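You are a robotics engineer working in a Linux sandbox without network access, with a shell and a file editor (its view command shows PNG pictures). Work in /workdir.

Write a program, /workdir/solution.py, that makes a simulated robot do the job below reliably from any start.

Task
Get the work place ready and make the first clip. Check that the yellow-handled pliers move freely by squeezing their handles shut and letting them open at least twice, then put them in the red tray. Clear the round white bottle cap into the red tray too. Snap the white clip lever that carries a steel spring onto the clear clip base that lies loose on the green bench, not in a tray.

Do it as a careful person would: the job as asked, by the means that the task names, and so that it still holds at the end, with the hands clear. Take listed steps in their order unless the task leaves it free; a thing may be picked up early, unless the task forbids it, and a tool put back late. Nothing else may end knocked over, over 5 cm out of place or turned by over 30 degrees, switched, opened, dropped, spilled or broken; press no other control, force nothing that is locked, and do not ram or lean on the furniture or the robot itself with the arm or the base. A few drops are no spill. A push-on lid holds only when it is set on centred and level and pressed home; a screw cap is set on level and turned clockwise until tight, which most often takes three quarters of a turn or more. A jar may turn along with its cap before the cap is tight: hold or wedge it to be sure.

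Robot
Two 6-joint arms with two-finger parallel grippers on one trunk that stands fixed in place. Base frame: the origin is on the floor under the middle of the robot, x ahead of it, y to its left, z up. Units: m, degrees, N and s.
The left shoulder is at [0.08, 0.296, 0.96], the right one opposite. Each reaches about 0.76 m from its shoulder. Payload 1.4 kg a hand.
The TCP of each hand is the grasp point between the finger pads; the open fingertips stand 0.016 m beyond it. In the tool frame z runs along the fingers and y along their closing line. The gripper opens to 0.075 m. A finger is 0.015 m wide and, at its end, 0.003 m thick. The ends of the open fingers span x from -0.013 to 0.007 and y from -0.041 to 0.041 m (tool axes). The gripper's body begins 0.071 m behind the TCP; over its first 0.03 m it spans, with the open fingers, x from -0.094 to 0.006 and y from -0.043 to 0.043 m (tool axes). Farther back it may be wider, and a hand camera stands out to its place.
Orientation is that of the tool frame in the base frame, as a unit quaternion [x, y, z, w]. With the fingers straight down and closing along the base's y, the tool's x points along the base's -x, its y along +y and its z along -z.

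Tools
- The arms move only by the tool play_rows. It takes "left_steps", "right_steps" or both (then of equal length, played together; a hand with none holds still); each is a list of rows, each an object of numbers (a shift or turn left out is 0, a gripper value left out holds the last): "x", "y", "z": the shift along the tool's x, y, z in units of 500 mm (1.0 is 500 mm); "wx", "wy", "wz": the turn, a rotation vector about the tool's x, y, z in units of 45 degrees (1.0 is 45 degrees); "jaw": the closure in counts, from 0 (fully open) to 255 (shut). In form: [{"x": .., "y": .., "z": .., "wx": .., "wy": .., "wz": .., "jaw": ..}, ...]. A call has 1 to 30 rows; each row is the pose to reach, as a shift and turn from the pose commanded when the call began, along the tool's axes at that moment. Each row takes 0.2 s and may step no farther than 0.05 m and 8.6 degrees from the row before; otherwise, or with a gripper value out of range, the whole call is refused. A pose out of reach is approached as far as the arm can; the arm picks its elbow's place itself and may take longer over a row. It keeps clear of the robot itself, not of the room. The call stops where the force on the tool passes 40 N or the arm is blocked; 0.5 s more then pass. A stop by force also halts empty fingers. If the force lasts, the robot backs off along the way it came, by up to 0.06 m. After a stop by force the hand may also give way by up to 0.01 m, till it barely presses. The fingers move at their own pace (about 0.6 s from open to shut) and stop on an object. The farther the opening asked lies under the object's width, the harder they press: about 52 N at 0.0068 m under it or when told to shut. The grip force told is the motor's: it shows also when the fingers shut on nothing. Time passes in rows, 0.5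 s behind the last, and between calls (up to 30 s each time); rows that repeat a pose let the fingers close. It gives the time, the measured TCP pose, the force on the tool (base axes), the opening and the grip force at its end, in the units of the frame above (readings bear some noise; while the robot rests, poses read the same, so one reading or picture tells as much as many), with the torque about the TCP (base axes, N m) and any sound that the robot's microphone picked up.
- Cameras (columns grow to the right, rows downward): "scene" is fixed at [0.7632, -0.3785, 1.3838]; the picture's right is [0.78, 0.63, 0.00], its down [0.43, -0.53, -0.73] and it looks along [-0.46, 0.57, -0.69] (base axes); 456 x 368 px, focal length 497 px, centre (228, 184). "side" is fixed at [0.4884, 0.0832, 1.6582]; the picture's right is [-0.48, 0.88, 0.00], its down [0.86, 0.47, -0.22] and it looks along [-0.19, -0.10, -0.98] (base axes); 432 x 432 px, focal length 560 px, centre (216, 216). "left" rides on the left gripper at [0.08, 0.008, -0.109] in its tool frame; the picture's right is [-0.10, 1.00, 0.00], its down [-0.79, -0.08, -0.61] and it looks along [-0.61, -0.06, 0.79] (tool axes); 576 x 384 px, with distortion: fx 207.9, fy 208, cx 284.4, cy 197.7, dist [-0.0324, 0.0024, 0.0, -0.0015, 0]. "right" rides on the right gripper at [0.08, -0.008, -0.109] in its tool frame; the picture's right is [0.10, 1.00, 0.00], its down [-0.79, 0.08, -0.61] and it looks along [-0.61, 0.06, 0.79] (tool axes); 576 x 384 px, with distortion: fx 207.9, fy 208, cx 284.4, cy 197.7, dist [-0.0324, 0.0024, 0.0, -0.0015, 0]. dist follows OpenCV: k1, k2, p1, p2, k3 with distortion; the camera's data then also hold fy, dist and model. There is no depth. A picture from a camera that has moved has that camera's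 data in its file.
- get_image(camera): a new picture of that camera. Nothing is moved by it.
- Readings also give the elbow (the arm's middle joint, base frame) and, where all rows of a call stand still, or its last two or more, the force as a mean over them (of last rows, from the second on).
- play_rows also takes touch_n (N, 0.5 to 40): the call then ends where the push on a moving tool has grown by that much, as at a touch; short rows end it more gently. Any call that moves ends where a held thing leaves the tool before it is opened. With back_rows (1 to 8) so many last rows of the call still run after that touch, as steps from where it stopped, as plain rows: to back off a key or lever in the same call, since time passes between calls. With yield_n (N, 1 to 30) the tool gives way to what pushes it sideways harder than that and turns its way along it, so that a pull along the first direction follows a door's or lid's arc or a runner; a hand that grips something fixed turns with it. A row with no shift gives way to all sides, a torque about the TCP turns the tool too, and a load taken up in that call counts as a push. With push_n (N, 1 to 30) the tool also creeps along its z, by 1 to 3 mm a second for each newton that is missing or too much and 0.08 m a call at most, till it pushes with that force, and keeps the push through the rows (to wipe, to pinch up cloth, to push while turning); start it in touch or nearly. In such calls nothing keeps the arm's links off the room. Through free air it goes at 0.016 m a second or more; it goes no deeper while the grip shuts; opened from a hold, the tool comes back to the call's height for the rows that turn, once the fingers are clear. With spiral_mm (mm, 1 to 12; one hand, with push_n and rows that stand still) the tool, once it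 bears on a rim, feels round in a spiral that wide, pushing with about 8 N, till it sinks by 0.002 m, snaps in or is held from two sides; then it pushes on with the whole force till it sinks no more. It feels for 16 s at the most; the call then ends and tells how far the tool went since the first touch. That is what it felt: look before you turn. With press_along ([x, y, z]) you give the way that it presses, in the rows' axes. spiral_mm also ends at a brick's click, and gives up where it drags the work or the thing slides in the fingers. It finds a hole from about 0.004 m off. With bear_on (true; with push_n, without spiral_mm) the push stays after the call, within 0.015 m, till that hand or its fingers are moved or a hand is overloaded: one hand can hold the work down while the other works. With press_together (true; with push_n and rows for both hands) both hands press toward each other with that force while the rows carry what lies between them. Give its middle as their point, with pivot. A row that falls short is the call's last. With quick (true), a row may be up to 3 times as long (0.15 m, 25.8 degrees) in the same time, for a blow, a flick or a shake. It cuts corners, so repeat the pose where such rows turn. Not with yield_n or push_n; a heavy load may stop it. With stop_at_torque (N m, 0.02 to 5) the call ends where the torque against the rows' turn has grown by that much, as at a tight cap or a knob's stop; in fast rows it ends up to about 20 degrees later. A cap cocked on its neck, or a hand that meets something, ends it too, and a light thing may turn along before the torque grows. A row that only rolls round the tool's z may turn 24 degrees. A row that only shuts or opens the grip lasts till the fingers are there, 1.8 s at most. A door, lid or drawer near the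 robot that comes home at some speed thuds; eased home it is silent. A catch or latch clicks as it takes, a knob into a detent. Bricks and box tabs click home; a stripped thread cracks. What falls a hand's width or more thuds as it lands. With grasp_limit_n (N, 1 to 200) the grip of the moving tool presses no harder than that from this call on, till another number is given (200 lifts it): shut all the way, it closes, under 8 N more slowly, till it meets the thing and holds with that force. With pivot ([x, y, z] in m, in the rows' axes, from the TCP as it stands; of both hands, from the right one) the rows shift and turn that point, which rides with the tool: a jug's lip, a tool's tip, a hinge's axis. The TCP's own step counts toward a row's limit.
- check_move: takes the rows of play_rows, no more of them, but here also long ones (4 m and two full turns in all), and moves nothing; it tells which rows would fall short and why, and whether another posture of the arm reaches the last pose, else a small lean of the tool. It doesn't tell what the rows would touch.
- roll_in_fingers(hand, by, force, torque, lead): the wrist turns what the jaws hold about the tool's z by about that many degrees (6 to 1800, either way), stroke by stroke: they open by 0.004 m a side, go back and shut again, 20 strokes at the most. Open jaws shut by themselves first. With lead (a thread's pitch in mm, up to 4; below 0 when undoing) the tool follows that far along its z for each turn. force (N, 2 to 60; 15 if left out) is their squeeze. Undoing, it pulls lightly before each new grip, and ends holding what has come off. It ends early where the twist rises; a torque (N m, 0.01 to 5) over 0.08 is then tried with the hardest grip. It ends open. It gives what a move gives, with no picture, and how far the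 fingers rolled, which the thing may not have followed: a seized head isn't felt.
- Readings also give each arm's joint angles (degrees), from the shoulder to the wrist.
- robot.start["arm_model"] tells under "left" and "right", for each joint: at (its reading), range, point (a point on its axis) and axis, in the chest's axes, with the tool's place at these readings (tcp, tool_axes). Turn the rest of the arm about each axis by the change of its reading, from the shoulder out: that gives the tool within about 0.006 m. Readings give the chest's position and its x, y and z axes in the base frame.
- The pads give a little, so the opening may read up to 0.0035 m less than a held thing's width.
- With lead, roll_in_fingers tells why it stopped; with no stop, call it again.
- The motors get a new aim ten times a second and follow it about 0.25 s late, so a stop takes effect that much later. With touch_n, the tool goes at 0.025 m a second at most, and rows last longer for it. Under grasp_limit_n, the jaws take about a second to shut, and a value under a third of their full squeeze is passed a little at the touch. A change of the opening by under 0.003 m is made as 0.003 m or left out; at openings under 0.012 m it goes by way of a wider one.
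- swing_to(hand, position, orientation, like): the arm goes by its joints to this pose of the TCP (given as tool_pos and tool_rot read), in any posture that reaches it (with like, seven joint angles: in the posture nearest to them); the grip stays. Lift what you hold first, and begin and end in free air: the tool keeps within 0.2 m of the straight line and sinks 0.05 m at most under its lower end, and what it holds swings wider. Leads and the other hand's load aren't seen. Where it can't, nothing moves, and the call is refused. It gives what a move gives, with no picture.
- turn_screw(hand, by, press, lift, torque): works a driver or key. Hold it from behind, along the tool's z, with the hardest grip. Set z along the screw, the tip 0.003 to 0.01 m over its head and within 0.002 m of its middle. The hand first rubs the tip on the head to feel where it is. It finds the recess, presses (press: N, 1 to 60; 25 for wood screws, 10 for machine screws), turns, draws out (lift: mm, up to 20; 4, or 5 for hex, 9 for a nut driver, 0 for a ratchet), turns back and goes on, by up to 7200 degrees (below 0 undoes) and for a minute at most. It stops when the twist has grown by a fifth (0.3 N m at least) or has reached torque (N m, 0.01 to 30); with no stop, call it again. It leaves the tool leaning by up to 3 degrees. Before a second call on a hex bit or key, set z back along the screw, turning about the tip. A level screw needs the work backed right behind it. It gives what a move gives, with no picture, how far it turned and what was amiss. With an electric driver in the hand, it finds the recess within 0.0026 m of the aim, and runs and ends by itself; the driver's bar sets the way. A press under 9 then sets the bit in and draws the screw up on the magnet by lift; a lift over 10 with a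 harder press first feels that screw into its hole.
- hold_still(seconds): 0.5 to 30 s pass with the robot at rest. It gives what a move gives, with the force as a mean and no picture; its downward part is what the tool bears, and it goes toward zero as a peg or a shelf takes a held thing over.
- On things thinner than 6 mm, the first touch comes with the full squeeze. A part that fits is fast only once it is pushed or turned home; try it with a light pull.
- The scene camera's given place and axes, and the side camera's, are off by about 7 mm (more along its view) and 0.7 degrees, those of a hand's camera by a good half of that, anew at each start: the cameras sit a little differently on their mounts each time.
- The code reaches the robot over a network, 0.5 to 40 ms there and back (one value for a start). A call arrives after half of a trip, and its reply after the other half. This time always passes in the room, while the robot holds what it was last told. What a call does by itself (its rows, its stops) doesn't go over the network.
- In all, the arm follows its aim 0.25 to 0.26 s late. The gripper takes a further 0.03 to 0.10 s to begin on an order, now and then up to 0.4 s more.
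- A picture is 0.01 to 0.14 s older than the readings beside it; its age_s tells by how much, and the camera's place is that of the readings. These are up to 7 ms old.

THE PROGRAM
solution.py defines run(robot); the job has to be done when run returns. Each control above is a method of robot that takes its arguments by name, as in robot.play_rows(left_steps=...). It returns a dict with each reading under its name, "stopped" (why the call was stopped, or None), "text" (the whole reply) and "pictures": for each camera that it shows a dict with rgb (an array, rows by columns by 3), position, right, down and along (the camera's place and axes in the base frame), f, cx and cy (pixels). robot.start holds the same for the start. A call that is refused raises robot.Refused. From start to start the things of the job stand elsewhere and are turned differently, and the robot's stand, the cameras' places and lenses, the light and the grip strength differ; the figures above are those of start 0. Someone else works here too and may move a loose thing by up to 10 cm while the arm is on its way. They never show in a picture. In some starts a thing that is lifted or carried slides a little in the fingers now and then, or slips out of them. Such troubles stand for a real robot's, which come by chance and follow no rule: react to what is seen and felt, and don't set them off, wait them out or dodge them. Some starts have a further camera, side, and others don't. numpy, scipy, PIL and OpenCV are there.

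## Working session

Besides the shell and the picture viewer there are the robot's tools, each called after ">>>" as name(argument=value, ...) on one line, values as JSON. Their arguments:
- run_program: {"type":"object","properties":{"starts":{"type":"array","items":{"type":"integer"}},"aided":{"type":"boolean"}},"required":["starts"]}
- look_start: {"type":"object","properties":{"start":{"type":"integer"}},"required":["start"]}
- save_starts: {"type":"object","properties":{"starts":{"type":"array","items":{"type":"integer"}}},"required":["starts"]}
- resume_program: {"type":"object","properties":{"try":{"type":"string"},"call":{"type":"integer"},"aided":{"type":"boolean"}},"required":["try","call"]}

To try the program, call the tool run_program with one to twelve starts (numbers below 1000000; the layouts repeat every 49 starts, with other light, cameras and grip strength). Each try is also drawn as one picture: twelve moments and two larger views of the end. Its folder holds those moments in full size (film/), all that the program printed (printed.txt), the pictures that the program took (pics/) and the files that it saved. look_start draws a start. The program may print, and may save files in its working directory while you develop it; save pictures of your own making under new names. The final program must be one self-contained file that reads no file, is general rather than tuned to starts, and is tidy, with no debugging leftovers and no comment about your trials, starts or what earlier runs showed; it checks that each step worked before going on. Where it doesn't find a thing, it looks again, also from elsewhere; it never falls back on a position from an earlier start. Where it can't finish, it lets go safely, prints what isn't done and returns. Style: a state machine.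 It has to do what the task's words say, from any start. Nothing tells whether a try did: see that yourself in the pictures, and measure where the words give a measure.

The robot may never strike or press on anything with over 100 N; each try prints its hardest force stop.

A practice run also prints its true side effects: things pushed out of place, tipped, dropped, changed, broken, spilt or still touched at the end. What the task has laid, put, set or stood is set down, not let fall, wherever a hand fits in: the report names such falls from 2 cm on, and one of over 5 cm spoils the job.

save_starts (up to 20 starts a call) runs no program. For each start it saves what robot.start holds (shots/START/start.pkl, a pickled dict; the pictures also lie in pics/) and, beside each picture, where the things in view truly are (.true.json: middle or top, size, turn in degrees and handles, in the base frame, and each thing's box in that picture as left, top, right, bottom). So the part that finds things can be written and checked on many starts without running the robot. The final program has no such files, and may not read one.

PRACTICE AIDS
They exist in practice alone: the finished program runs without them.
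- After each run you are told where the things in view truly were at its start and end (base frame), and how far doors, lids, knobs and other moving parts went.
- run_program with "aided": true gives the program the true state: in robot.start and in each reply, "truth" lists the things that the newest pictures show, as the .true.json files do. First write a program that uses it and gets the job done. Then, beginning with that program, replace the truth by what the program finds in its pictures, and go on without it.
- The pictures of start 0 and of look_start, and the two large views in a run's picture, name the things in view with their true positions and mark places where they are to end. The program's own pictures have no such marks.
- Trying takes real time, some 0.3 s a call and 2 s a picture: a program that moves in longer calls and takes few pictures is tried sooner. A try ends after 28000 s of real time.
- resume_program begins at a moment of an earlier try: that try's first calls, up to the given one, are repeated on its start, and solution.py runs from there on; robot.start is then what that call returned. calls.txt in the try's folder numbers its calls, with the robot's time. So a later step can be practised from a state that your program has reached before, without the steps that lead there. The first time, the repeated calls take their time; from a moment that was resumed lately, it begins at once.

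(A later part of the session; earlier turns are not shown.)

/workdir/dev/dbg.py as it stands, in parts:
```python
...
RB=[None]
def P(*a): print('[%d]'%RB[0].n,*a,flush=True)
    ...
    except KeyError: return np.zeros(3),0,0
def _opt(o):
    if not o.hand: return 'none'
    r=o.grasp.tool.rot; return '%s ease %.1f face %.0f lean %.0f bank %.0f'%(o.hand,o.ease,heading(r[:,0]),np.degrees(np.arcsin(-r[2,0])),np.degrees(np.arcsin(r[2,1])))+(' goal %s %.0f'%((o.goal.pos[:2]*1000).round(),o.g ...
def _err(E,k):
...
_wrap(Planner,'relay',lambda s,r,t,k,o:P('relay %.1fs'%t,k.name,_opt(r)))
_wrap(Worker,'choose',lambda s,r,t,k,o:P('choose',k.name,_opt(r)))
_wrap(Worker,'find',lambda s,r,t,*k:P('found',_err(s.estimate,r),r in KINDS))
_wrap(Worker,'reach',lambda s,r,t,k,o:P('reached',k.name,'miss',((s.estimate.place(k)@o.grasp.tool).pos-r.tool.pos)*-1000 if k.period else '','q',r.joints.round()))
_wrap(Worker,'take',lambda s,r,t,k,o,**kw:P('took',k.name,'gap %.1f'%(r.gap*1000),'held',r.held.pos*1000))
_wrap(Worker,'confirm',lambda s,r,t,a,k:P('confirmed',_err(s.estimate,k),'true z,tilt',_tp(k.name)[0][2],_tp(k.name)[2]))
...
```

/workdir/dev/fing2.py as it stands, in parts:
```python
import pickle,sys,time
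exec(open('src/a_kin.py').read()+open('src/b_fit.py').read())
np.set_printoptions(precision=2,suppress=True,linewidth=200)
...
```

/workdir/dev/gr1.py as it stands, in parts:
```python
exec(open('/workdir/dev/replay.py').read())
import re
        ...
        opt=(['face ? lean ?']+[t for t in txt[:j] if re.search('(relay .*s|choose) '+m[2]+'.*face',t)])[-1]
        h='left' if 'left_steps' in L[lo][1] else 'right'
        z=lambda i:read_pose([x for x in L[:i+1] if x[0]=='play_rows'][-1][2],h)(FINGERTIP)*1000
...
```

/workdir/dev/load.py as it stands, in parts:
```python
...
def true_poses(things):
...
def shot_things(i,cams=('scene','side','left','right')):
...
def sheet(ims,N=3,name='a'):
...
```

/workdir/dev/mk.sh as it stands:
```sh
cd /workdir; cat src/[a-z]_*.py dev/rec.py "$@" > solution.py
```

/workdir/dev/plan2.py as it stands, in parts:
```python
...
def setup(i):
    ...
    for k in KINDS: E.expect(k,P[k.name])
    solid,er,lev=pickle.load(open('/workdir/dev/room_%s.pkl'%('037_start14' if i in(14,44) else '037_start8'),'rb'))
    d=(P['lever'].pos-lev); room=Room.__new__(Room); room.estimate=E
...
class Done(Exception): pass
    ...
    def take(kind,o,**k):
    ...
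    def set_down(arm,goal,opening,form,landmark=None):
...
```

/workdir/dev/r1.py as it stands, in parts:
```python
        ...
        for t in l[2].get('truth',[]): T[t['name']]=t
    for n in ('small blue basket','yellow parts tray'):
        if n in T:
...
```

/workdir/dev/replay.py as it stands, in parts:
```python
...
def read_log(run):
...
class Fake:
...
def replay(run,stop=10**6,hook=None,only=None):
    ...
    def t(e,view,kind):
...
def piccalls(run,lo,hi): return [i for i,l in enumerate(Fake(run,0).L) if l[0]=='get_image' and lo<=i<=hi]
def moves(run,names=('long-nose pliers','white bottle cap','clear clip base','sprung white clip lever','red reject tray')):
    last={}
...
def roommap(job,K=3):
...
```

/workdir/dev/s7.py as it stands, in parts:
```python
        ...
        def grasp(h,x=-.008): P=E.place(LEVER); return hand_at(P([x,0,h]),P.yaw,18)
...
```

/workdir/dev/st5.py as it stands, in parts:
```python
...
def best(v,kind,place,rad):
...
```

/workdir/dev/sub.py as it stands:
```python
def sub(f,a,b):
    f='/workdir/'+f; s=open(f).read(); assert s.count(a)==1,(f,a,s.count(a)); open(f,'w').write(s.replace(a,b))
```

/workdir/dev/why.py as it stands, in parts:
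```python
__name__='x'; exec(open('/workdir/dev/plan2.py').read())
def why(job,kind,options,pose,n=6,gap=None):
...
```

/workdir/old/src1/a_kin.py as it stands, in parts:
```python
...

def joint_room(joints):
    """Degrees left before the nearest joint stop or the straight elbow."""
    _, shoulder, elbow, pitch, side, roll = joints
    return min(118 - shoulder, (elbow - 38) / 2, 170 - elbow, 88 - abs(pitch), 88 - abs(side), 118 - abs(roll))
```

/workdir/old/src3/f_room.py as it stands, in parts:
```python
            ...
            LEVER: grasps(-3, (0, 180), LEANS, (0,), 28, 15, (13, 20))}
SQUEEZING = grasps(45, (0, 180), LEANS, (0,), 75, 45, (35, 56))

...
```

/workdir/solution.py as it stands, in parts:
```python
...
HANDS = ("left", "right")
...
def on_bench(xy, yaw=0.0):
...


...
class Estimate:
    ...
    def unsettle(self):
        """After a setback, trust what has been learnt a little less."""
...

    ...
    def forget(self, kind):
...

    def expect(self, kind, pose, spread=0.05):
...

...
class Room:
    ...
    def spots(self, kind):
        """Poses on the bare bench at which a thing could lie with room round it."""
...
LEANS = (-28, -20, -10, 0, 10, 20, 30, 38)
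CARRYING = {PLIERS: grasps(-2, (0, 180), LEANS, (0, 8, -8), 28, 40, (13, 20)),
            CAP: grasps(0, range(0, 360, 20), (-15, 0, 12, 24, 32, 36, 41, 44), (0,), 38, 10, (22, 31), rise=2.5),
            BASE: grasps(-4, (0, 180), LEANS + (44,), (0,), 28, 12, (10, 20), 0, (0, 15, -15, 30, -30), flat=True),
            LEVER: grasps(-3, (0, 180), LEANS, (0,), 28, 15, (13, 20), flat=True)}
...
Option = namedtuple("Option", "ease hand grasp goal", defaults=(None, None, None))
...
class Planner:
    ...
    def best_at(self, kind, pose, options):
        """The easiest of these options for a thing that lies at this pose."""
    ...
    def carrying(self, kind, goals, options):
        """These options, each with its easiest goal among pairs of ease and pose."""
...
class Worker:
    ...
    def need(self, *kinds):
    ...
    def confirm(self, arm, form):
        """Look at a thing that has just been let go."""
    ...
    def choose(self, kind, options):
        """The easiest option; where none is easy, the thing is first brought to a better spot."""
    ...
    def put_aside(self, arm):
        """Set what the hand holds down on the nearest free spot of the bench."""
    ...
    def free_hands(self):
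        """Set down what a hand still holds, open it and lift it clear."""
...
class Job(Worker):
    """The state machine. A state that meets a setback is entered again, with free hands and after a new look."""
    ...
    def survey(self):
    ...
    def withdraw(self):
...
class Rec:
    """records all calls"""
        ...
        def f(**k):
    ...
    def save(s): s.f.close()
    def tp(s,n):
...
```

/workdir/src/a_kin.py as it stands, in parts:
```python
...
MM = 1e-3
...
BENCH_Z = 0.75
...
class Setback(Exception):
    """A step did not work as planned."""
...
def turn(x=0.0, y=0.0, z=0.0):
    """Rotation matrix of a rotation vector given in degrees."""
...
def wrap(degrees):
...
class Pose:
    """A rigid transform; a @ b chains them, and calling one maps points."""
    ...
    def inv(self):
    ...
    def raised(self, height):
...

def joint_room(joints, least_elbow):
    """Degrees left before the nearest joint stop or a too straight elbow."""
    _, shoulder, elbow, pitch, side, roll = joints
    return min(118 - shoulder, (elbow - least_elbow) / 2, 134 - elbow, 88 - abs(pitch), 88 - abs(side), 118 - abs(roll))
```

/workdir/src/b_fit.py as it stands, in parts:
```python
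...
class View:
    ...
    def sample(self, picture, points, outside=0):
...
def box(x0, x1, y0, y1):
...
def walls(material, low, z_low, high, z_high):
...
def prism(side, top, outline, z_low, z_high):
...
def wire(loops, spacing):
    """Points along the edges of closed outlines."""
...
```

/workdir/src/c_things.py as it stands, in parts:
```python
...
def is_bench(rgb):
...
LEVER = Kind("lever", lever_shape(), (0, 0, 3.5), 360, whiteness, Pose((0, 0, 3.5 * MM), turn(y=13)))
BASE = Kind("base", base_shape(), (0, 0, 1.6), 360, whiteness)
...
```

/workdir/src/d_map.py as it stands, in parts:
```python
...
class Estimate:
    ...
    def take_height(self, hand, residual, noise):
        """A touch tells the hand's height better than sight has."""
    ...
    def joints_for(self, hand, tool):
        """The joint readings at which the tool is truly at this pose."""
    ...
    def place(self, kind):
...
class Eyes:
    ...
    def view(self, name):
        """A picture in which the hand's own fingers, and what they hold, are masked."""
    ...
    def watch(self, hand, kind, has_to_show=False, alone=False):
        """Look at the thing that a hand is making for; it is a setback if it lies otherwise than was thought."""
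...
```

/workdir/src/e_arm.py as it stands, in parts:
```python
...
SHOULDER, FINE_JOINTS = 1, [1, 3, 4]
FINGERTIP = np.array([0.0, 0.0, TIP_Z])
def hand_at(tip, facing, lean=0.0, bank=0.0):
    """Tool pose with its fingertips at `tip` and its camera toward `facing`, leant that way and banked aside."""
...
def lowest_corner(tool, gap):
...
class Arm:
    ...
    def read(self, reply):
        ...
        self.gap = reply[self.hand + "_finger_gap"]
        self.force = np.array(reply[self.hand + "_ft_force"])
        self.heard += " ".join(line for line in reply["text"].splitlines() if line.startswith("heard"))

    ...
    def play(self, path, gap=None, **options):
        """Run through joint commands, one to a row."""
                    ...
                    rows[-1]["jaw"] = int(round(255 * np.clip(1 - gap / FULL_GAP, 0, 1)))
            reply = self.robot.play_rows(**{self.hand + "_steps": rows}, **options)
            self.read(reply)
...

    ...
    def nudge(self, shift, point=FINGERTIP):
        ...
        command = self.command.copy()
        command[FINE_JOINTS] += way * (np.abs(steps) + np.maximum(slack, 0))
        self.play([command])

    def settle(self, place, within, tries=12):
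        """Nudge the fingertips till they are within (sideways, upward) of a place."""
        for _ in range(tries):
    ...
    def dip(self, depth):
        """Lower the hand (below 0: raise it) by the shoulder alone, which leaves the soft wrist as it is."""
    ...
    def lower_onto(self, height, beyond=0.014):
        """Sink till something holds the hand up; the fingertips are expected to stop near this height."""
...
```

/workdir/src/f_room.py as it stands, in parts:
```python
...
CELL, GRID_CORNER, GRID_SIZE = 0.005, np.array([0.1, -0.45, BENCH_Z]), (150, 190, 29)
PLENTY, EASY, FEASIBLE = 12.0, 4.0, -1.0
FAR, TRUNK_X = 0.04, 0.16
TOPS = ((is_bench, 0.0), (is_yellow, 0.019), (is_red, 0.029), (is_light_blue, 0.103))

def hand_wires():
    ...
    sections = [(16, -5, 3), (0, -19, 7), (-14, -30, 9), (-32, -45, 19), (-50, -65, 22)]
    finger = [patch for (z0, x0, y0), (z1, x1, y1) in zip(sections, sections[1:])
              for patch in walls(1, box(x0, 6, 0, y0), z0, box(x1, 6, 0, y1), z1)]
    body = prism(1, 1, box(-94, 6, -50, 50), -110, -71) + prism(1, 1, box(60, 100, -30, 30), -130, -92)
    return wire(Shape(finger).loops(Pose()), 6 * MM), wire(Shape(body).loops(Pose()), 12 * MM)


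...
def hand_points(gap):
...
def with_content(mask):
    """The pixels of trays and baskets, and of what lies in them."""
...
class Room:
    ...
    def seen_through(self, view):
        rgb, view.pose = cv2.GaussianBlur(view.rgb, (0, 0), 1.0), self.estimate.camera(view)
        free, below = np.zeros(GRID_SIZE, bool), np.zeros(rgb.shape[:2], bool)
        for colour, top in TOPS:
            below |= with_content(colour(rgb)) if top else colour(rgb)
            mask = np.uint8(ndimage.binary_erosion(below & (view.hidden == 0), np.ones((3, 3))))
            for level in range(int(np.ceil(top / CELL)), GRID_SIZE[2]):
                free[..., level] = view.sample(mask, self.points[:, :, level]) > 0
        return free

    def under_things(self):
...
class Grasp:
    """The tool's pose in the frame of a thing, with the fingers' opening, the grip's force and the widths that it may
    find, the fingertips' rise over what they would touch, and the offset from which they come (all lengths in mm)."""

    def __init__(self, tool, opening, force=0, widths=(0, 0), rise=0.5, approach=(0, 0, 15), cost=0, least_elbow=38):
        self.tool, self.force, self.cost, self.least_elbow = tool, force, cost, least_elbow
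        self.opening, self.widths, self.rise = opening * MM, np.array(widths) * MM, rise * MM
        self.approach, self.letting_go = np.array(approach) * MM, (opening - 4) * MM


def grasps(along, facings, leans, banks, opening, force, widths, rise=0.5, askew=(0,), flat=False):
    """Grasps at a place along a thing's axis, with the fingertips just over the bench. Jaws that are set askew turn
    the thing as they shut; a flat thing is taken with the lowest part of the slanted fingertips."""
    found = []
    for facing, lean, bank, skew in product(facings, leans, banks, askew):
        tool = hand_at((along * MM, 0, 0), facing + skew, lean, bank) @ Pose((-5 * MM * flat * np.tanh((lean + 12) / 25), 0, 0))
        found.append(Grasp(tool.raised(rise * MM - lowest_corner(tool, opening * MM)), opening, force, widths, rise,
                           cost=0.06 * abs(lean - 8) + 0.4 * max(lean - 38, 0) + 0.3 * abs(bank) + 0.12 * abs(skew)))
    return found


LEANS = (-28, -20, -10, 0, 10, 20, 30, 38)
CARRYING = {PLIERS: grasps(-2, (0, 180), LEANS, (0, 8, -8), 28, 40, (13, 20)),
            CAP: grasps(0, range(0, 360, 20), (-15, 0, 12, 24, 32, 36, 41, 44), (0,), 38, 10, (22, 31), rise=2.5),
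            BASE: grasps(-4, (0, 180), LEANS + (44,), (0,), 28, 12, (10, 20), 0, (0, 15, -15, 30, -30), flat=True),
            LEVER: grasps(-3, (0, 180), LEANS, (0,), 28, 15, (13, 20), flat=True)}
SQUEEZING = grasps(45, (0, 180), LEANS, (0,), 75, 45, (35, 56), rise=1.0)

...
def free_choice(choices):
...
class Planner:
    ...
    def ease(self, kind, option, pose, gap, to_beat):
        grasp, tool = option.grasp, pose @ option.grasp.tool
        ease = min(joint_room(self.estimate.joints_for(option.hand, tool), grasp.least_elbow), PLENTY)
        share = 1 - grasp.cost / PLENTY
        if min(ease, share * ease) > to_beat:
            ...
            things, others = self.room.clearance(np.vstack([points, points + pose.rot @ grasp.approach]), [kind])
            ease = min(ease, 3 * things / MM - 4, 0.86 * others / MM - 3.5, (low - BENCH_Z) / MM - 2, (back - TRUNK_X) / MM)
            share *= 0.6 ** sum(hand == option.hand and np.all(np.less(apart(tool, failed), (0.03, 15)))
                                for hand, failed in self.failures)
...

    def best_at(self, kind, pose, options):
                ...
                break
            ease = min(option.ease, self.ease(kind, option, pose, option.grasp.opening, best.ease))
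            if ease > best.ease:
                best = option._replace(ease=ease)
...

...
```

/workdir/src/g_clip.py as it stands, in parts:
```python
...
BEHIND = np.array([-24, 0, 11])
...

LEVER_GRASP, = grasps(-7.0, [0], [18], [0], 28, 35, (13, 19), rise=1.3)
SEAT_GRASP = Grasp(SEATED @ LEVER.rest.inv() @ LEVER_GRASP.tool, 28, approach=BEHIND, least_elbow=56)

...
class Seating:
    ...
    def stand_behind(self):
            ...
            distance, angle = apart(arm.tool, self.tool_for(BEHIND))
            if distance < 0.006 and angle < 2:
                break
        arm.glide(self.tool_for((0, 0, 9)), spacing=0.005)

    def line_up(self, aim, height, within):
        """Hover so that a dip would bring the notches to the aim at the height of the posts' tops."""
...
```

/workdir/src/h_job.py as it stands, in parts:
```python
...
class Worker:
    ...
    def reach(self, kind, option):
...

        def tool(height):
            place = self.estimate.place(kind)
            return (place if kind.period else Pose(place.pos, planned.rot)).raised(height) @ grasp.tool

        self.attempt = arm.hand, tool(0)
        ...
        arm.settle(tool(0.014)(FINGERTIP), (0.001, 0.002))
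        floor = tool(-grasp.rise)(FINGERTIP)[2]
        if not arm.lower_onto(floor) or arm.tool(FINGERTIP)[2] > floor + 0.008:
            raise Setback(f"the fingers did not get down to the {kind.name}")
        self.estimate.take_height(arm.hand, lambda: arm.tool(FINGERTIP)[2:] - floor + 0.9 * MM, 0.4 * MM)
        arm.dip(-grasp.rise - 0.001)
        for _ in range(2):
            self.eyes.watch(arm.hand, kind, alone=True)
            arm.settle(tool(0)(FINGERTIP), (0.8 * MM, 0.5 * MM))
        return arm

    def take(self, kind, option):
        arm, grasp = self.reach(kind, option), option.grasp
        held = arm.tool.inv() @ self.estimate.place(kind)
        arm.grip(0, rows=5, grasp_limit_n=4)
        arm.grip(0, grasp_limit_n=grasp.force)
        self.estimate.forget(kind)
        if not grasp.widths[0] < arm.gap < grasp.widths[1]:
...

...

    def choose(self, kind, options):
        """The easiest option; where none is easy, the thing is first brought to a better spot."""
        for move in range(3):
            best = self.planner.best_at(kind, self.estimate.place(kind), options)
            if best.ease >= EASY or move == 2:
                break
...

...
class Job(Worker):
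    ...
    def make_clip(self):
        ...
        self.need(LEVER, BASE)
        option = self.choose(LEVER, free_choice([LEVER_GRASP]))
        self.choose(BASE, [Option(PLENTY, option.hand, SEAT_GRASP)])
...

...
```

View /workdir/dev/a.png

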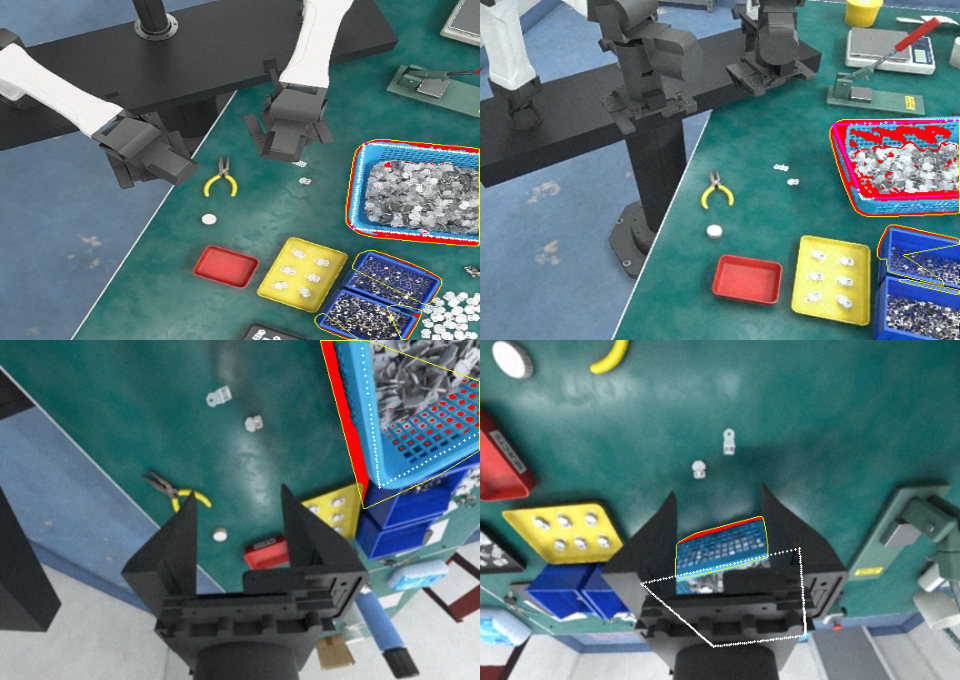

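```bash
cd /workdir && cat > dev/t.py <<'E'
exec(open('/workdir/dev/sub.py').read())
F='src/f_room.py'
sub(F,"""TOPS = ((is_bench, 0.0), (is_yellow, 0.019), (is_red, 0.029), (is_light_blue, 0.103))""",
"""VESSEL_HEIGHTS = ((is_yellow, 0.019), (is_red, 0.029), (is_light_blue, 0.103))""")
sub(F,"""    finger = [patch for (z0, x0, y0), (z1, x1, y1) in zip(sections, sections[1:])
              for patch in walls(1, box(x0, 6, 0, y0), z0, box(x1, 6, 0, y1), z1)]
""","""    finger = prism(1, 1, box(-94, 6, 0, 25), -68, -54)
    for (z0, x0, y0), (z1, x1, y1) in zip(sections, sections[1:]):
        finger += walls(1, box(x0, 6, 0, y0), z0, box(x1, 6, 0, y1), z1)
""")
sub(F,"""        free, below = np.zeros(GRID_SIZE, bool), np.zeros(rgb.shape[:2], bool)
        for colour, top in TOPS:
            below |= with_content(colour(rgb)) if top else colour(rgb)
            mask = np.uint8(ndimage.binary_erosion(below & (view.hidden == 0), np.ones((3, 3))))
            for level in range(int(np.ceil(top / CELL)), GRID_SIZE[2]):
                free[..., level] = view.sample(mask, self.points[:, :, level]) > 0
        return free
""","""        tops = np.where(is_bench(rgb), 0, 255).astype(np.uint8)
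        for colour, height in VESSEL_HEIGHTS:
            tops[with_content(colour(rgb))] = np.ceil(height / CELL)
        tops = cv2.dilate(tops | 255 * view.hidden, np.ones((3, 3), np.uint8))
        return np.dstack([view.sample(np.uint8(tops <= level), self.points[:, :, level]) > 0
                          for level in range(GRID_SIZE[2])])
""")
sub(F,'''    """The tool's pose in the frame of a thing, with the fingers' opening, the grip's force and the widths that it may
    find, the fingertips' rise over what they would touch, and the offset from which they come (all lengths in mm)."""

    def __init__(self, tool, opening, force=0, widths=(0, 0), rise=0.5, approach=(0, 0, 15), cost=0, least_elbow=38):
        self.tool, self.force, self.cost, self.least_elbow = tool, force, cost, least_elbow
''','''    """The tool's pose in the frame of a thing, with the fingers' opening, the grip's force and the widths that it may
    find, the fingertips' rise over the bench, and the offset from which they come (all lengths in mm). `twist` is
    how the jaws move the thing as they shut; `spare` is the ease that has to be kept in reserve."""

    def __init__(self, tool, opening, force=0, widths=(0, 0), rise=0, approach=(0, 0, 15), twist=None, cost=0, spare=0):
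        self.tool, self.force, self.twist, self.cost, self.spare = tool, force, twist or Pose(), cost, spare
''')
sub(F,'''def grasps(along, facings, leans, banks, opening, force, widths, rise=0.5, askew=(0,), flat=False):''',
'''def grasps(along, facings, leans, banks, opening, force, widths, rise=0.0, askew=(0,), flat=False):''')
sub(F,'''    found = []
    for facing, lean, bank, skew in product(facings, leans, banks, askew):
        tool = hand_at((along * MM, 0, 0), facing + skew, lean, bank) @ Pose((-5 * MM * flat * np.tanh((lean + 12) / 25), 0, 0))
        found.append(Grasp(tool.raised(rise * MM - lowest_corner(tool, opening * MM)), opening, force, widths, rise,
                           cost=0.06 * abs(lean - 8) + 0.4 * max(lean - 38, 0) + 0.3 * abs(bank) + 0.12 * abs(skew)))
    return found
''','''    found, place = [], Pose((along * MM, 0, 0))
    for facing, lean, bank, skew in product(facings, leans, banks, askew):
        tool = hand_at(place.pos, facing, lean, bank) @ Pose((-5 * MM * flat * np.tanh((lean + 12) / 25), 0, 0))
        cost = 0.06 * abs(lean - 8) + 0.4 * max(lean - 38, 0) + 0.3 * abs(bank) + 0.12 * abs(skew)
        found.append(Grasp(tool.raised(rise * MM - lowest_corner(tool, opening * MM)), opening, force, widths, rise,
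                           twist=place @ Pose(rot=turn(z=skew)) @ place.inv(), cost=cost))
    return found
''')
sub(F,"28, 40, (13, 20)),","28, 40, (13, 20), rise=0.5),")
sub(F,"(10, 20), 0, (0, 15, -15, 30, -30), flat=True)","(10, 20), askew=(0, 15, -15, 30, -30), flat=True)")
sub(F,"28, 15, (13, 20), flat=True)","28, 15, (13, 20), rise=0.5, flat=True)")
sub(F,"75, 45, (35, 56), rise=1.0)","75, 45, (35, 56))")
sub(F,'''        ease = min(joint_room(self.estimate.joints_for(option.hand, tool), grasp.least_elbow), PLENTY)
''','''        ease = min(joint_room(self.estimate.joints_for(option.hand, tool)) - grasp.spare, PLENTY)
''')
sub(F,'''            ease = min(ease, 3 * things / MM - 4, 0.86 * others / MM - 3.5, (low - BENCH_Z) / MM - 2, (back - TRUNK_X) / MM)
''','''            room = min(3 * things - 4 * MM, 0.86 * others - 3.5 * MM, low - BENCH_Z - 2 * MM, back - TRUNK_X)
            ease = min(ease, room / MM - grasp.spare)
''')
sub(F,'''            ease = min(option.ease, self.ease(kind, option, pose, option.grasp.opening, best.ease))
''','''            ease = min(option.ease, self.ease(kind, option, pose @ option.grasp.twist, option.grasp.opening, best.ease))
''')
sub('src/a_kin.py','''def joint_room(joints, least_elbow):''','''def joint_room(joints):''')
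sub('src/a_kin.py','''(elbow - least_elbow) / 2''','''(elbow - 38) / 2''')
G='src/g_clip.py'
sub(G,"approach=BEHIND, least_elbow=56)","approach=BEHIND, spare=9)")
sub(G,'''            if distance < 0.006 and angle < 2:
                break
        arm.glide''','''            if distance < 0.006 and angle < 2:
                break
        if distance > 0.012 or angle > 4:
            raise Setback("the hand does not get behind the base")
        arm.glide''')
sub('src/e_arm.py','''        command[FINE_JOINTS] += way * (np.abs(steps) + np.maximum(slack, 0))
        self.play([command])
''','''        command[FINE_JOINTS] += way * (np.abs(steps) + np.maximum(slack, 0))
        self.play([command])
        if self.force[2] > 12:
            raise Setback("something holds the hand up")
''')
H='src/h_job.py'
sub(H,'''            return (place if kind.period else Pose(place.pos, planned.rot)).raised(height) @ grasp.tool
''','''            return (place if kind.period else Pose(place.pos, planned.rot)).raised(height) @ grasp.twist @ grasp.tool
''')
sub(H,'''        floor = tool(-grasp.rise)(FINGERTIP)[2]
        if not arm.lower_onto(floor) or arm.tool(FINGERTIP)[2] > floor + 0.008:
            raise Setback(f"the fingers did not get down to the {kind.name}")
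        self.estimate.take_height(arm.hand, lambda: arm.tool(FINGERTIP)[2:] - floor + 0.9 * MM, 0.4 * MM)
        arm.dip(-grasp.rise - 0.001)
        for _ in range(2):
            self.eyes.watch(arm.hand, kind, alone=True)
            arm.settle(tool(0)(FINGERTIP), (0.8 * MM, 0.5 * MM))
        return arm
''','''        floor = tool(-grasp.rise)(FINGERTIP)[2]
        for _ in range(3):
            if not arm.lower_onto(floor) or arm.tool(FINGERTIP)[2] > floor + 0.008:
                raise Setback(f"the fingers did not get down to the {kind.name}")
            self.estimate.take_height(arm.hand, lambda: arm.tool(FINGERTIP)[2:] - floor + 0.9 * MM, 0.4 * MM)
            landing = arm.joints
            arm.dip(-grasp.rise - 0.001)
            for _ in range(2):
                self.eyes.watch(arm.hand, kind, alone=True)
                arm.settle(tool(0)(FINGERTIP), (0.8 * MM, 0.5 * MM))
            if abs((tool(0).inv() @ self.estimate.tool(arm.hand, landing))(FINGERTIP)[1]) < 0.0035:
                break  # otherwise a finger may have landed on the thing itself
        if not grasp.rise:
            arm.dip(0.002)
        return arm
''')
sub(H,"held = arm.tool.inv() @ self.estimate.place(kind)\n","held = arm.tool.inv() @ self.estimate.place(kind) @ grasp.twist\n")
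sub('dev/dbg.py',"def _opt(o):\n    if not o.hand: return 'none'\n    r=o.grasp.tool.rot;","def _opt(o):\n    if not o.hand: return 'none'\n    r=(o.grasp.twist@o.grasp.tool).rot;")
sub('dev/dbg.py',"((s.estimate.place(k)@o.grasp.tool).pos","((s.estimate.place(k)@o.grasp.twist@o.grasp.tool).pos")
sub('dev/plan2.py',"r=o.grasp.tool.rot;","r=(o.grasp.twist@o.grasp.tool).rot;")
E
python dev/t.py && cat > dev/t.py <<'E'
exec(open('/workdir/dev/replay.py').read())
ims=[]
for run in ('039_start27','039_start8','039_start13','039_start44','039_start4','039_start45'):
    job=replay(run,16); im,px=roommap(job,3)
    T={t['name']:t for t in FK.L[0][2]['truth']}
    off=job.estimate.place(BASE).pos-np.array(T['clear clip base']['centre']); off[2]=0
    b=T['small blue basket']; B=Pose(np.r_[b['centre'][:2],0]+off,turn(z=b['yaw']))
    for p in B(wire([np.c_[box(-.125,.125,-.165,.165),np.full(4,.851)]],0.004)): cv2.circle(im,tuple(px(p)),1,(255,0,255),-1)
    ims.append(im[60:400,130:550])
sheet(ims,3)
# Fz after single-row moves
Z=[]
for d in glob.glob('/workdir/runs/039_*'):
    if d.endswith(('t27','t13')): continue
    L=read_log(d.split('/')[-1])
    for a,b in zip(L,L[1:]):
        if b[0]=='play_rows' and 'refused' not in b[2]:
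            h='left' if 'left_steps' in b[1] else 'right'
            if len(b[1][h+'_steps'])==1: Z.append(b[2][h+'_ft_force'][2])
print(len(Z),np.percentile(Z,[50,90,99,99.9,100]))
E
python dev/t.py
```

```text
stopped: end 16
stopped: end 16Traceback (most recent call last):
  File "/workdir/dev/t.py", line 7, in <module>
    b=T['small blue basket']; B=Pose(np.r_[b['centre'][:2],0]+off,turn(z=b['yaw']))
      ~^^^^^^^^^^^^^^^^^^^^^
KeyError: 'small blue basket'
```

View /workdir/dev/a.png

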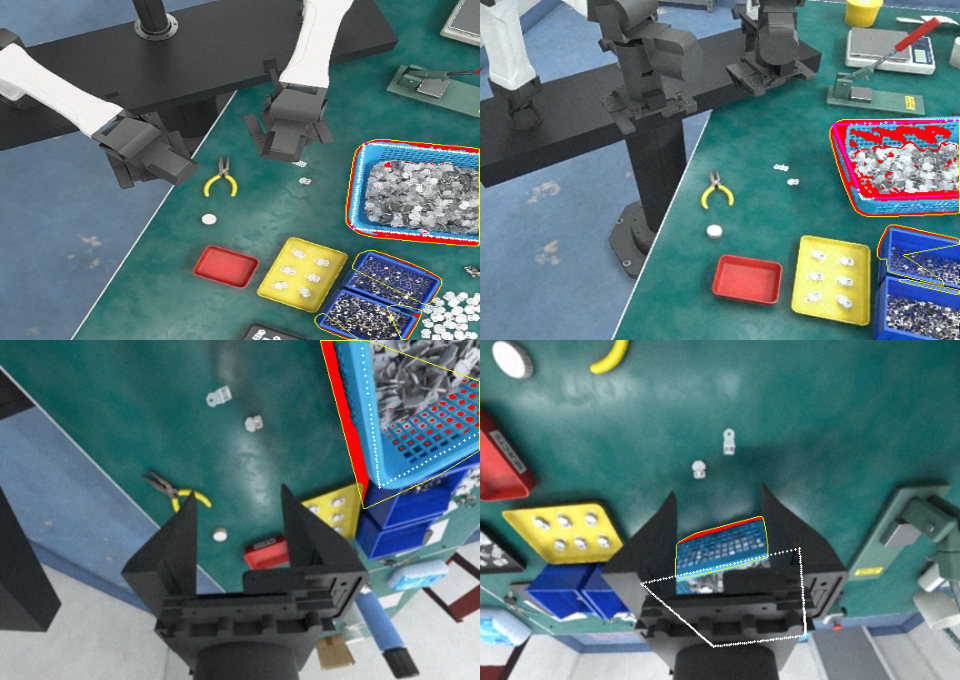

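```bash
cd /workdir && sed -i "s/T={t\['name'\]:t for t in FK.L\[0\]\[2\]\['truth'\]}/T={t['name']:t for l in FK.L[:17] for t in l[2].get('truth',[])}/" dev/t.py && python dev/t.py
```

```text
stopped: end 16
stopped: end 16
stopped: end 16
stopped: end 16
stopped: end 16
stopped: end 16
1725 [-0.2   2.5   4.88  6.13  6.5 ]
```

View /workdir/dev/a.png

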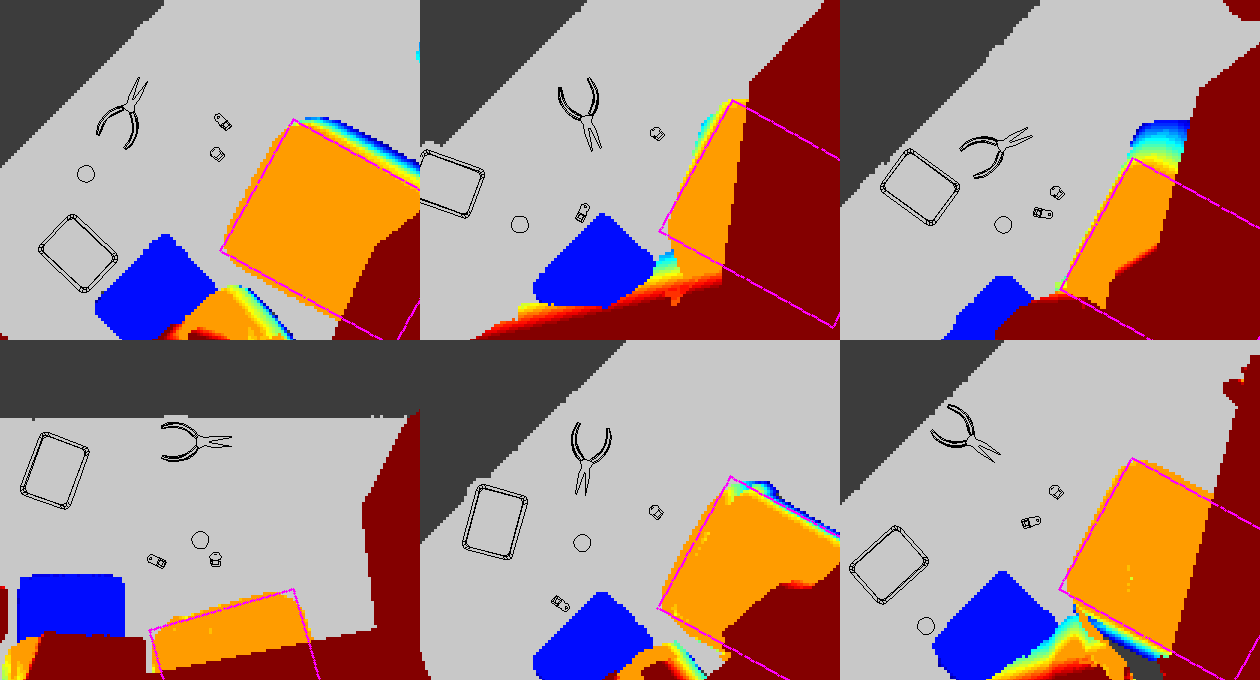

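```bash
cd /workdir && cat > dev/t.py <<'E'
exec(open('/workdir/dev/replay.py').read())
for run,name in (('039_start27','037_start8'),('039_start44','037_start14')):
    job=replay(run,16); pickle.dump((job.room.solid.data,job.room.elbow_room,job.estimate.place(LEVER).pos),open('/workdir/dev/room_%s.pkl'%name,'wb'))
E
python dev/t.py; cp dev/p_a.txt dev/p_a0.txt; cp dev/p_b.txt dev/p_b0.txt; (python dev/plan2.py $(seq 0 24) > dev/p_a.txt &  python dev/plan2.py $(seq 25 48) > dev/p_b.txt; wait); cat dev/p_a.txt dev/p_b.txt | sed 's/ b-\?0//g; s/ [0-9]*s$//; s/ >tray//g; s/ lev\[l 10.2 f0 l18\]//; s/ seat\[l 12.0 f0 l5\]//; s/\(sq\|pli\|cap\|bas\)\[[lr] \(9\|1[0-2]\)\.[^]]*\] \?//g; s/>[0-9]*,-\?[0-9]*/>/g'
```

```text
stopped: end 16
stopped: end 16
Still running in the background as job /tmp/bash_jobs.1000/bf84adfab241 (pid 8649).
```

```bash
cd /workdir && tail -n 3 dev/p_a.txt dev/p_b.txt | cut -c1-250
```

```text
==> dev/p_a.txt <==
15 sq[l 11.9 f180 l10 b0] pli[r 11.5 f180 l-0 b0] >tray cap[r 5.2 f140 l24 b0] >tray lev[l 10.9 f180 l-10 b0] >400,75 bas[r 10.3 f0 l20 b0] >400,0 lev[l 11.4 f0 l18 b0] seat[l 12.0 f0 l5 b0] 38s
16 sq[l 11.9 f0 l10 b0] pli[r 7.9 f180 l20 b-8] >tray cap[r 2.3 f180 l41 b0] >tray lev[l 10.5 f180 l-10 b0] >500,100 bas[l 5.8 f-150 l38 b0] >449,100 lev[l 11.4 f0 l18 b0] seat[l 12.0 f0 l5 b0] 18s
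17 sq[l 11.9 f0 l10 b0] pli[r 11.3 f0 l20 b0] >tray cap[r 8.3 f-20 l24 b0] >tray lev[l 10.6 f180 l-10 b0] >425,25 bas[l 11.8 f180 l10 b0] >375,50 lev[l 11.4 f0 l18 b0] seat[l 12.0 f0 l5 b0] 32s

==> dev/p_b.txt <==
41 sq[l 11.9 f0 l10 b0] pli[r 11.3 f0 l20 b0] >tray cap[r 6.8 f60 l41 b0] >tray lev[l 10.9 f180 l-10 b0] >449,100 bas[l 11.2 f180 l20 b0] >425,50 lev[l 11.4 f0 l18 b0] seat[l 12.0 f0 l5 b0] 40s
42 sq[l 11.9 f0 l10 b0] pli[r 11.3 f0 l20 b0] >tray cap[r 11.0 f0 l24 b0] >tray lev[l 10.9 f180 l-10 b0] >425,125 bas[r 10.7 f0 l30 b0] >425,50 lev[l 11.4 f0 l18 b0] seat[l 12.0 f0 l5 b0] 47s
43 sq[r 11.9 f0 l10 b0] pli[r 8.8 f0 l10 b-8] >tray cap[r 6.9 f60 l32 b0] >tray lev[l 10.9 f180 l-10 b0] >425,25 bas[r 10.7 f180 l30 b0] >400,75 lev[l 11.4 f0 l18 b0] seat[l 12.0 f0 l5 b0] 25s
```

```bash
cd /workdir && cat > dev/t.py <<'E'
exec(open('/workdir/dev/load.py').read())
for i in list(range(0,49,4))+[14,27,13]:
    th=shot_things(i); P=true_poses(th); T=th if isinstance(th,dict) else {t['name']:t for t in th}
    if 'small blue basket' not in T: continue
    b=T['small blue basket']; B=Pose(np.r_[b['centre'][:2],0],turn(z=b['yaw']))
    rim=B(wire([np.c_[box(-.125,.125,-.165,.165),np.full(4,.851)]],0.002)); out=[]
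    for lean in (18,22,26):
        g,=grasps(-7.0,[0],[lean],[0],28,35,(13,19),rise=1.3); t=P['lever']@g.tool
        pts=t(hand_points(.028)); d,ix=cKDTree(rim).query(pts); j=d.argmin(); out.append('%.0f %s'%(d[j]*1000,(t.inv()(rim[ix[j]])*1000).round()))
    print(i,(B.inv()(P['lever'].pos)*1000).round()[:2],round(wrap(P['lever'].yaw-b['yaw'])),out)
E
python dev/t.py
```

```text
0 [ 15. 248.] 74 ['1 [-95.  39. -55.]', '8 [-99.  41. -48.]', '16 [-102.   43.  -41.]']
4 [ 15. 248.] 74 ['1 [-95.  39. -55.]', '8 [-99.  41. -48.]', '16 [-102.   43.  -41.]']
12 [ 13. 249.] 74 ['2 [-95.  39. -55.]', '8 [-99.  41. -48.]', '16 [-103.   43.  -41.]']
20 [ 14. 248.] 74 ['1 [-95.  38. -55.]', '8 [-99.  40. -48.]', '16 [-102.   42.  -41.]']
24 [ 15. 248.] 74 ['1 [-95.  39. -55.]', '8 [-99.  41. -48.]', '16 [-102.   43.  -41.]']
28 [ 14. 248.] 74 ['1 [-95.  38. -55.]', '8 [-99.  40. -48.]', '16 [-102.   42.  -41.]']
32 [ 14. 249.] 74 ['2 [-95.  40. -55.]', '9 [-100.   42.  -48.]', '17 [-103.   44.  -41.]']
36 [ 14. 248.] 74 ['1 [-95.  38. -55.]', '8 [-99.  40. -48.]', '16 [-102.   42.  -41.]']
40 [ 14. 248.] 74 ['1 [-95.  38. -55.]', '8 [-99.  40. -48.]', '16 [-102.   42.  -41.]']
48 [ 13. 249.] 74 ['2 [-95.  39. -55.]', '8 [-99.  41. -48.]', '16 [-103.   43.  -41.]']
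27 [ 14. 248.] 74 ['1 [-95.  38. -55.]', '8 [-99.  40. -48.]', '16 [-102.   42.  -41.]']
13 [ 14. 248.] 74 ['1 [-95.  38. -55.]', '8 [-99.  40. -48.]', '16 [-102.   42.  -41.]']
```

```bash
cd /workdir && python - <<'E'
exec(open('/workdir/dev/sub.py').read())
sub('src/g_clip.py',"grasps(-7.0, [0], [18], [0]","grasps(-8.0, [0], [23], [0]")
E
cat > dev/e6.py <<'E'

import random
def G(along,facings,lean,skew,opening,widths): return grasps(along,facings,[lean],[0],opening,12,widths,askew=skew,flat=True)
VAR={'s30l38':G(-4,(0,180),38,(30,-30),28,(10,20)),'s30l38r':G(-7,(0,180),38,(30,-30),28,(10,20)),
     'end38':G(0,(90,-90),38,(0,),46,(28,35)),'s15l38':G(-4,(0,180),38,(15,-15),28,(10,20)),
     'end20':G(0,(90,-90),20,(0,),46,(28,35)),'s30l15':G(-4,(0,180),15,(30,-30),28,(10,20))}
CARRYING[BASE]=grasps(-4,(0,180),LEANS,(0,),28,12,(10,20),flat=True)
def run(robot):
    import sys
    real=sys.stdout; sys.stdout=f=open('dbg.txt','w'); RB[0]=rb=Rec(robot); res=[]
    try:
        job=Job(rb); job.survey(); E=job.estimate; pl=job.planner
        rnd=random.Random(int(E.place(BASE).pos[0]*1e6)); names=list(VAR); rnd.shuffle(names); names=names*3
        opts=lambda n:[Option(PLENTY,h,g) for h in HANDS for g in VAR[n]]
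        for g in sum(VAR.values(),[]): g.cost=0
        for n,nxt in zip(names,names[1:]):
            if _time.time()-rb.t0>1000: break
            try:
                job.free_hands(); job.need(BASE)
                best=job.choose(BASE,opts(n))
                try: arm=job.take(BASE,best)
                except Setback as e:
                    res.append('%s:%s'%(n,'MISS' if 'missed' in str(e) else 'x')); P('RESULT',n,e); raise
                p,y,t=rb.tp('base'); ok=p[2]>763
                res.append('%s:%s'%(n,'ok' if ok else 'LOST')); P('RESULT',n,ok,'gap %.1f'%(arm.gap*1000),'tilt',t)
                E.expect(BASE,on_bench(arm.tool(arm.held.pos)))
                goals=[(min(8,pl.best_at(BASE,s,opts(nxt)).ease)+8*(s.pos[0]-.5)-6*w,s) for w,s in job.room.spots(BASE) if s.pos[0]>.42]
                E.forget(BASE)
                go=pl.carrying(BASE,goals,[best])
                if not go: job.put_aside(arm); continue
                job.set_down(arm,go[0].goal,best.grasp.letting_go,BASE); job.confirm(arm,BASE)
                p,y,t=rb.tp('base'); P('PLACED',n,'yaw err %.0f tilt %d'%(wrap(y-go[0].goal.yaw),t))
            except Setback as e:
                P('Setback',e); E.unsettle()
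            if rb.tp('base')[2]>30: res.append('FLIPPED'); break
        job.free_hands(); job.withdraw()
    finally:
        sys.stdout=real; f.close(); rb.save(); print(' '.join(res))
E
sh dev/mk.sh dev/dbg.py dev/e6.py && python -c "import ast;ast.parse(open('/workdir/solution.py').read())" && python dev/plan2.py 0 27 13 | cut -c1-220
```

```text
0 sq[l 11.9 f0 l10 b0] pli[r 8.9 f180 l20 b-8] >tray cap[l 8.2 f0 l24 b0] >tray lev[l 10.3 f180 l-20 b0] >474,150 bas[l 11.1 f0 l20 b0] >449,100 lev[l 11.1 f0 l23 b0] seat[l 12.0 f0 l10 b0] 35s
27 sq[l 11.9 f180 l10 b0] pli[r 8.9 f180 l20 b-8] >tray cap[r 3.6 f20 l36 b0] >tray lev[l 10.8 f180 l-10 b0] >449,100 bas[l 10.9 f180 l-10 b0] >349,100 lev[l 11.1 f0 l23 b0] seat[l 12.0 f0 l10 b0] 22s
13 sq[l 11.3 f180 l20 b0] pli[r 10.2 f0 l38 b0] >tray cap[r 7.7 f-160 l36 b0] >tray lev[l 10.5 f180 l-10 b0] >500,125 bas[l 4.1 f-30 l-28 b0] >449,75 lev[l 11.1 f0 l23 b0] seat[l 11.8 f0 l10 b0] 27s
```

```bash
cd /workdir && python - <<'E'
exec(open('/workdir/dev/sub.py').read())
H='src/h_job.py'
sub(H,'''    def choose(self, kind, options):
        """The easiest option; where none is easy, the thing is first brought to a better spot."""''','''    def choose(self, kind, options, enough=EASY):
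        """The easiest option; where none is easy enough, the thing is first brought to a better spot."""''')
sub(H,"if best.ease >= EASY or move == 2:","if best.ease >= enough or move == 2:")
sub(H,"self.choose(LEVER, free_choice([LEVER_GRASP]))","self.choose(LEVER, free_choice([LEVER_GRASP]), enough=EASY / 4)")
sub('src/f_room.py',"box(-94, 6, 0, 25), -68, -54)","box(-94, 6, 0, 25), -68, -55)")
sub('dev/dbg.py',"lambda s,r,t,k,o:P('choose'","lambda s,r,t,k,o,**kw:P('choose'")
E
cat > dev/t.py <<'E'
exec(open('/workdir/dev/replay.py').read())
for s in (27,8,13,44,4,45,20,35):
    job=replay('039_start%d'%s,16); print(s,job.planner.best_at(LEVER,job.estimate.place(LEVER),free_choice([LEVER_GRASP])).ease)
E
python dev/t.py | grep -v stopped; sh dev/mk.sh dev/dbg.py dev/e6.py
```

```text
27 1.3507055054364476
8 4.330984176320304
13 3.86245998503001
44 3.690793749708101
4 0.8717317206075947
45 3.9406809824531956
20 1.0218101396557535
35 3.709258370655494
```

```bash
cd /workdir && cat > dev/t.py <<'E'
exec(open('/workdir/dev/replay.py').read())
for s in (27,4,20,8):
    job=replay('039_start%d'%s,16); P=job.estimate.place(LEVER); t=P@LEVER_GRASP.tool; pts=t(hand_points(.028))
    d,ix=job.room.solid.query(pts); j=d.argmin(); print(s,d[j]*1000,t.inv()(pts[j])*1000,pts[j],job.room.solid.data[ix[j]]*1000)
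E
python dev/t.py | grep -v stopped
```

```text
27 5.767700195394654 [-88.12  39.   -55.  ] [0.47 0.2  0.85] [470. 200. 850.]
4 5.165596128985034 [-88.12  39.   -55.  ] [0.5  0.23 0.85] [500. 230. 850.]
20 5.354255360975177 [-88.12  39.   -55.  ] [0.43 0.23 0.85] [435. 225. 850.]
8 9.514122157536521 [-94.  39. -55.] [0.44 0.23 0.86] [440. 240. 850.]
```

```bash
cd /workdir && sed -i 's|enough=EASY / 4)|enough=0.0)|' src/h_job.py && sh dev/mk.sh dev/dbg.py dev/e6.py
```

```text
(no output)
```

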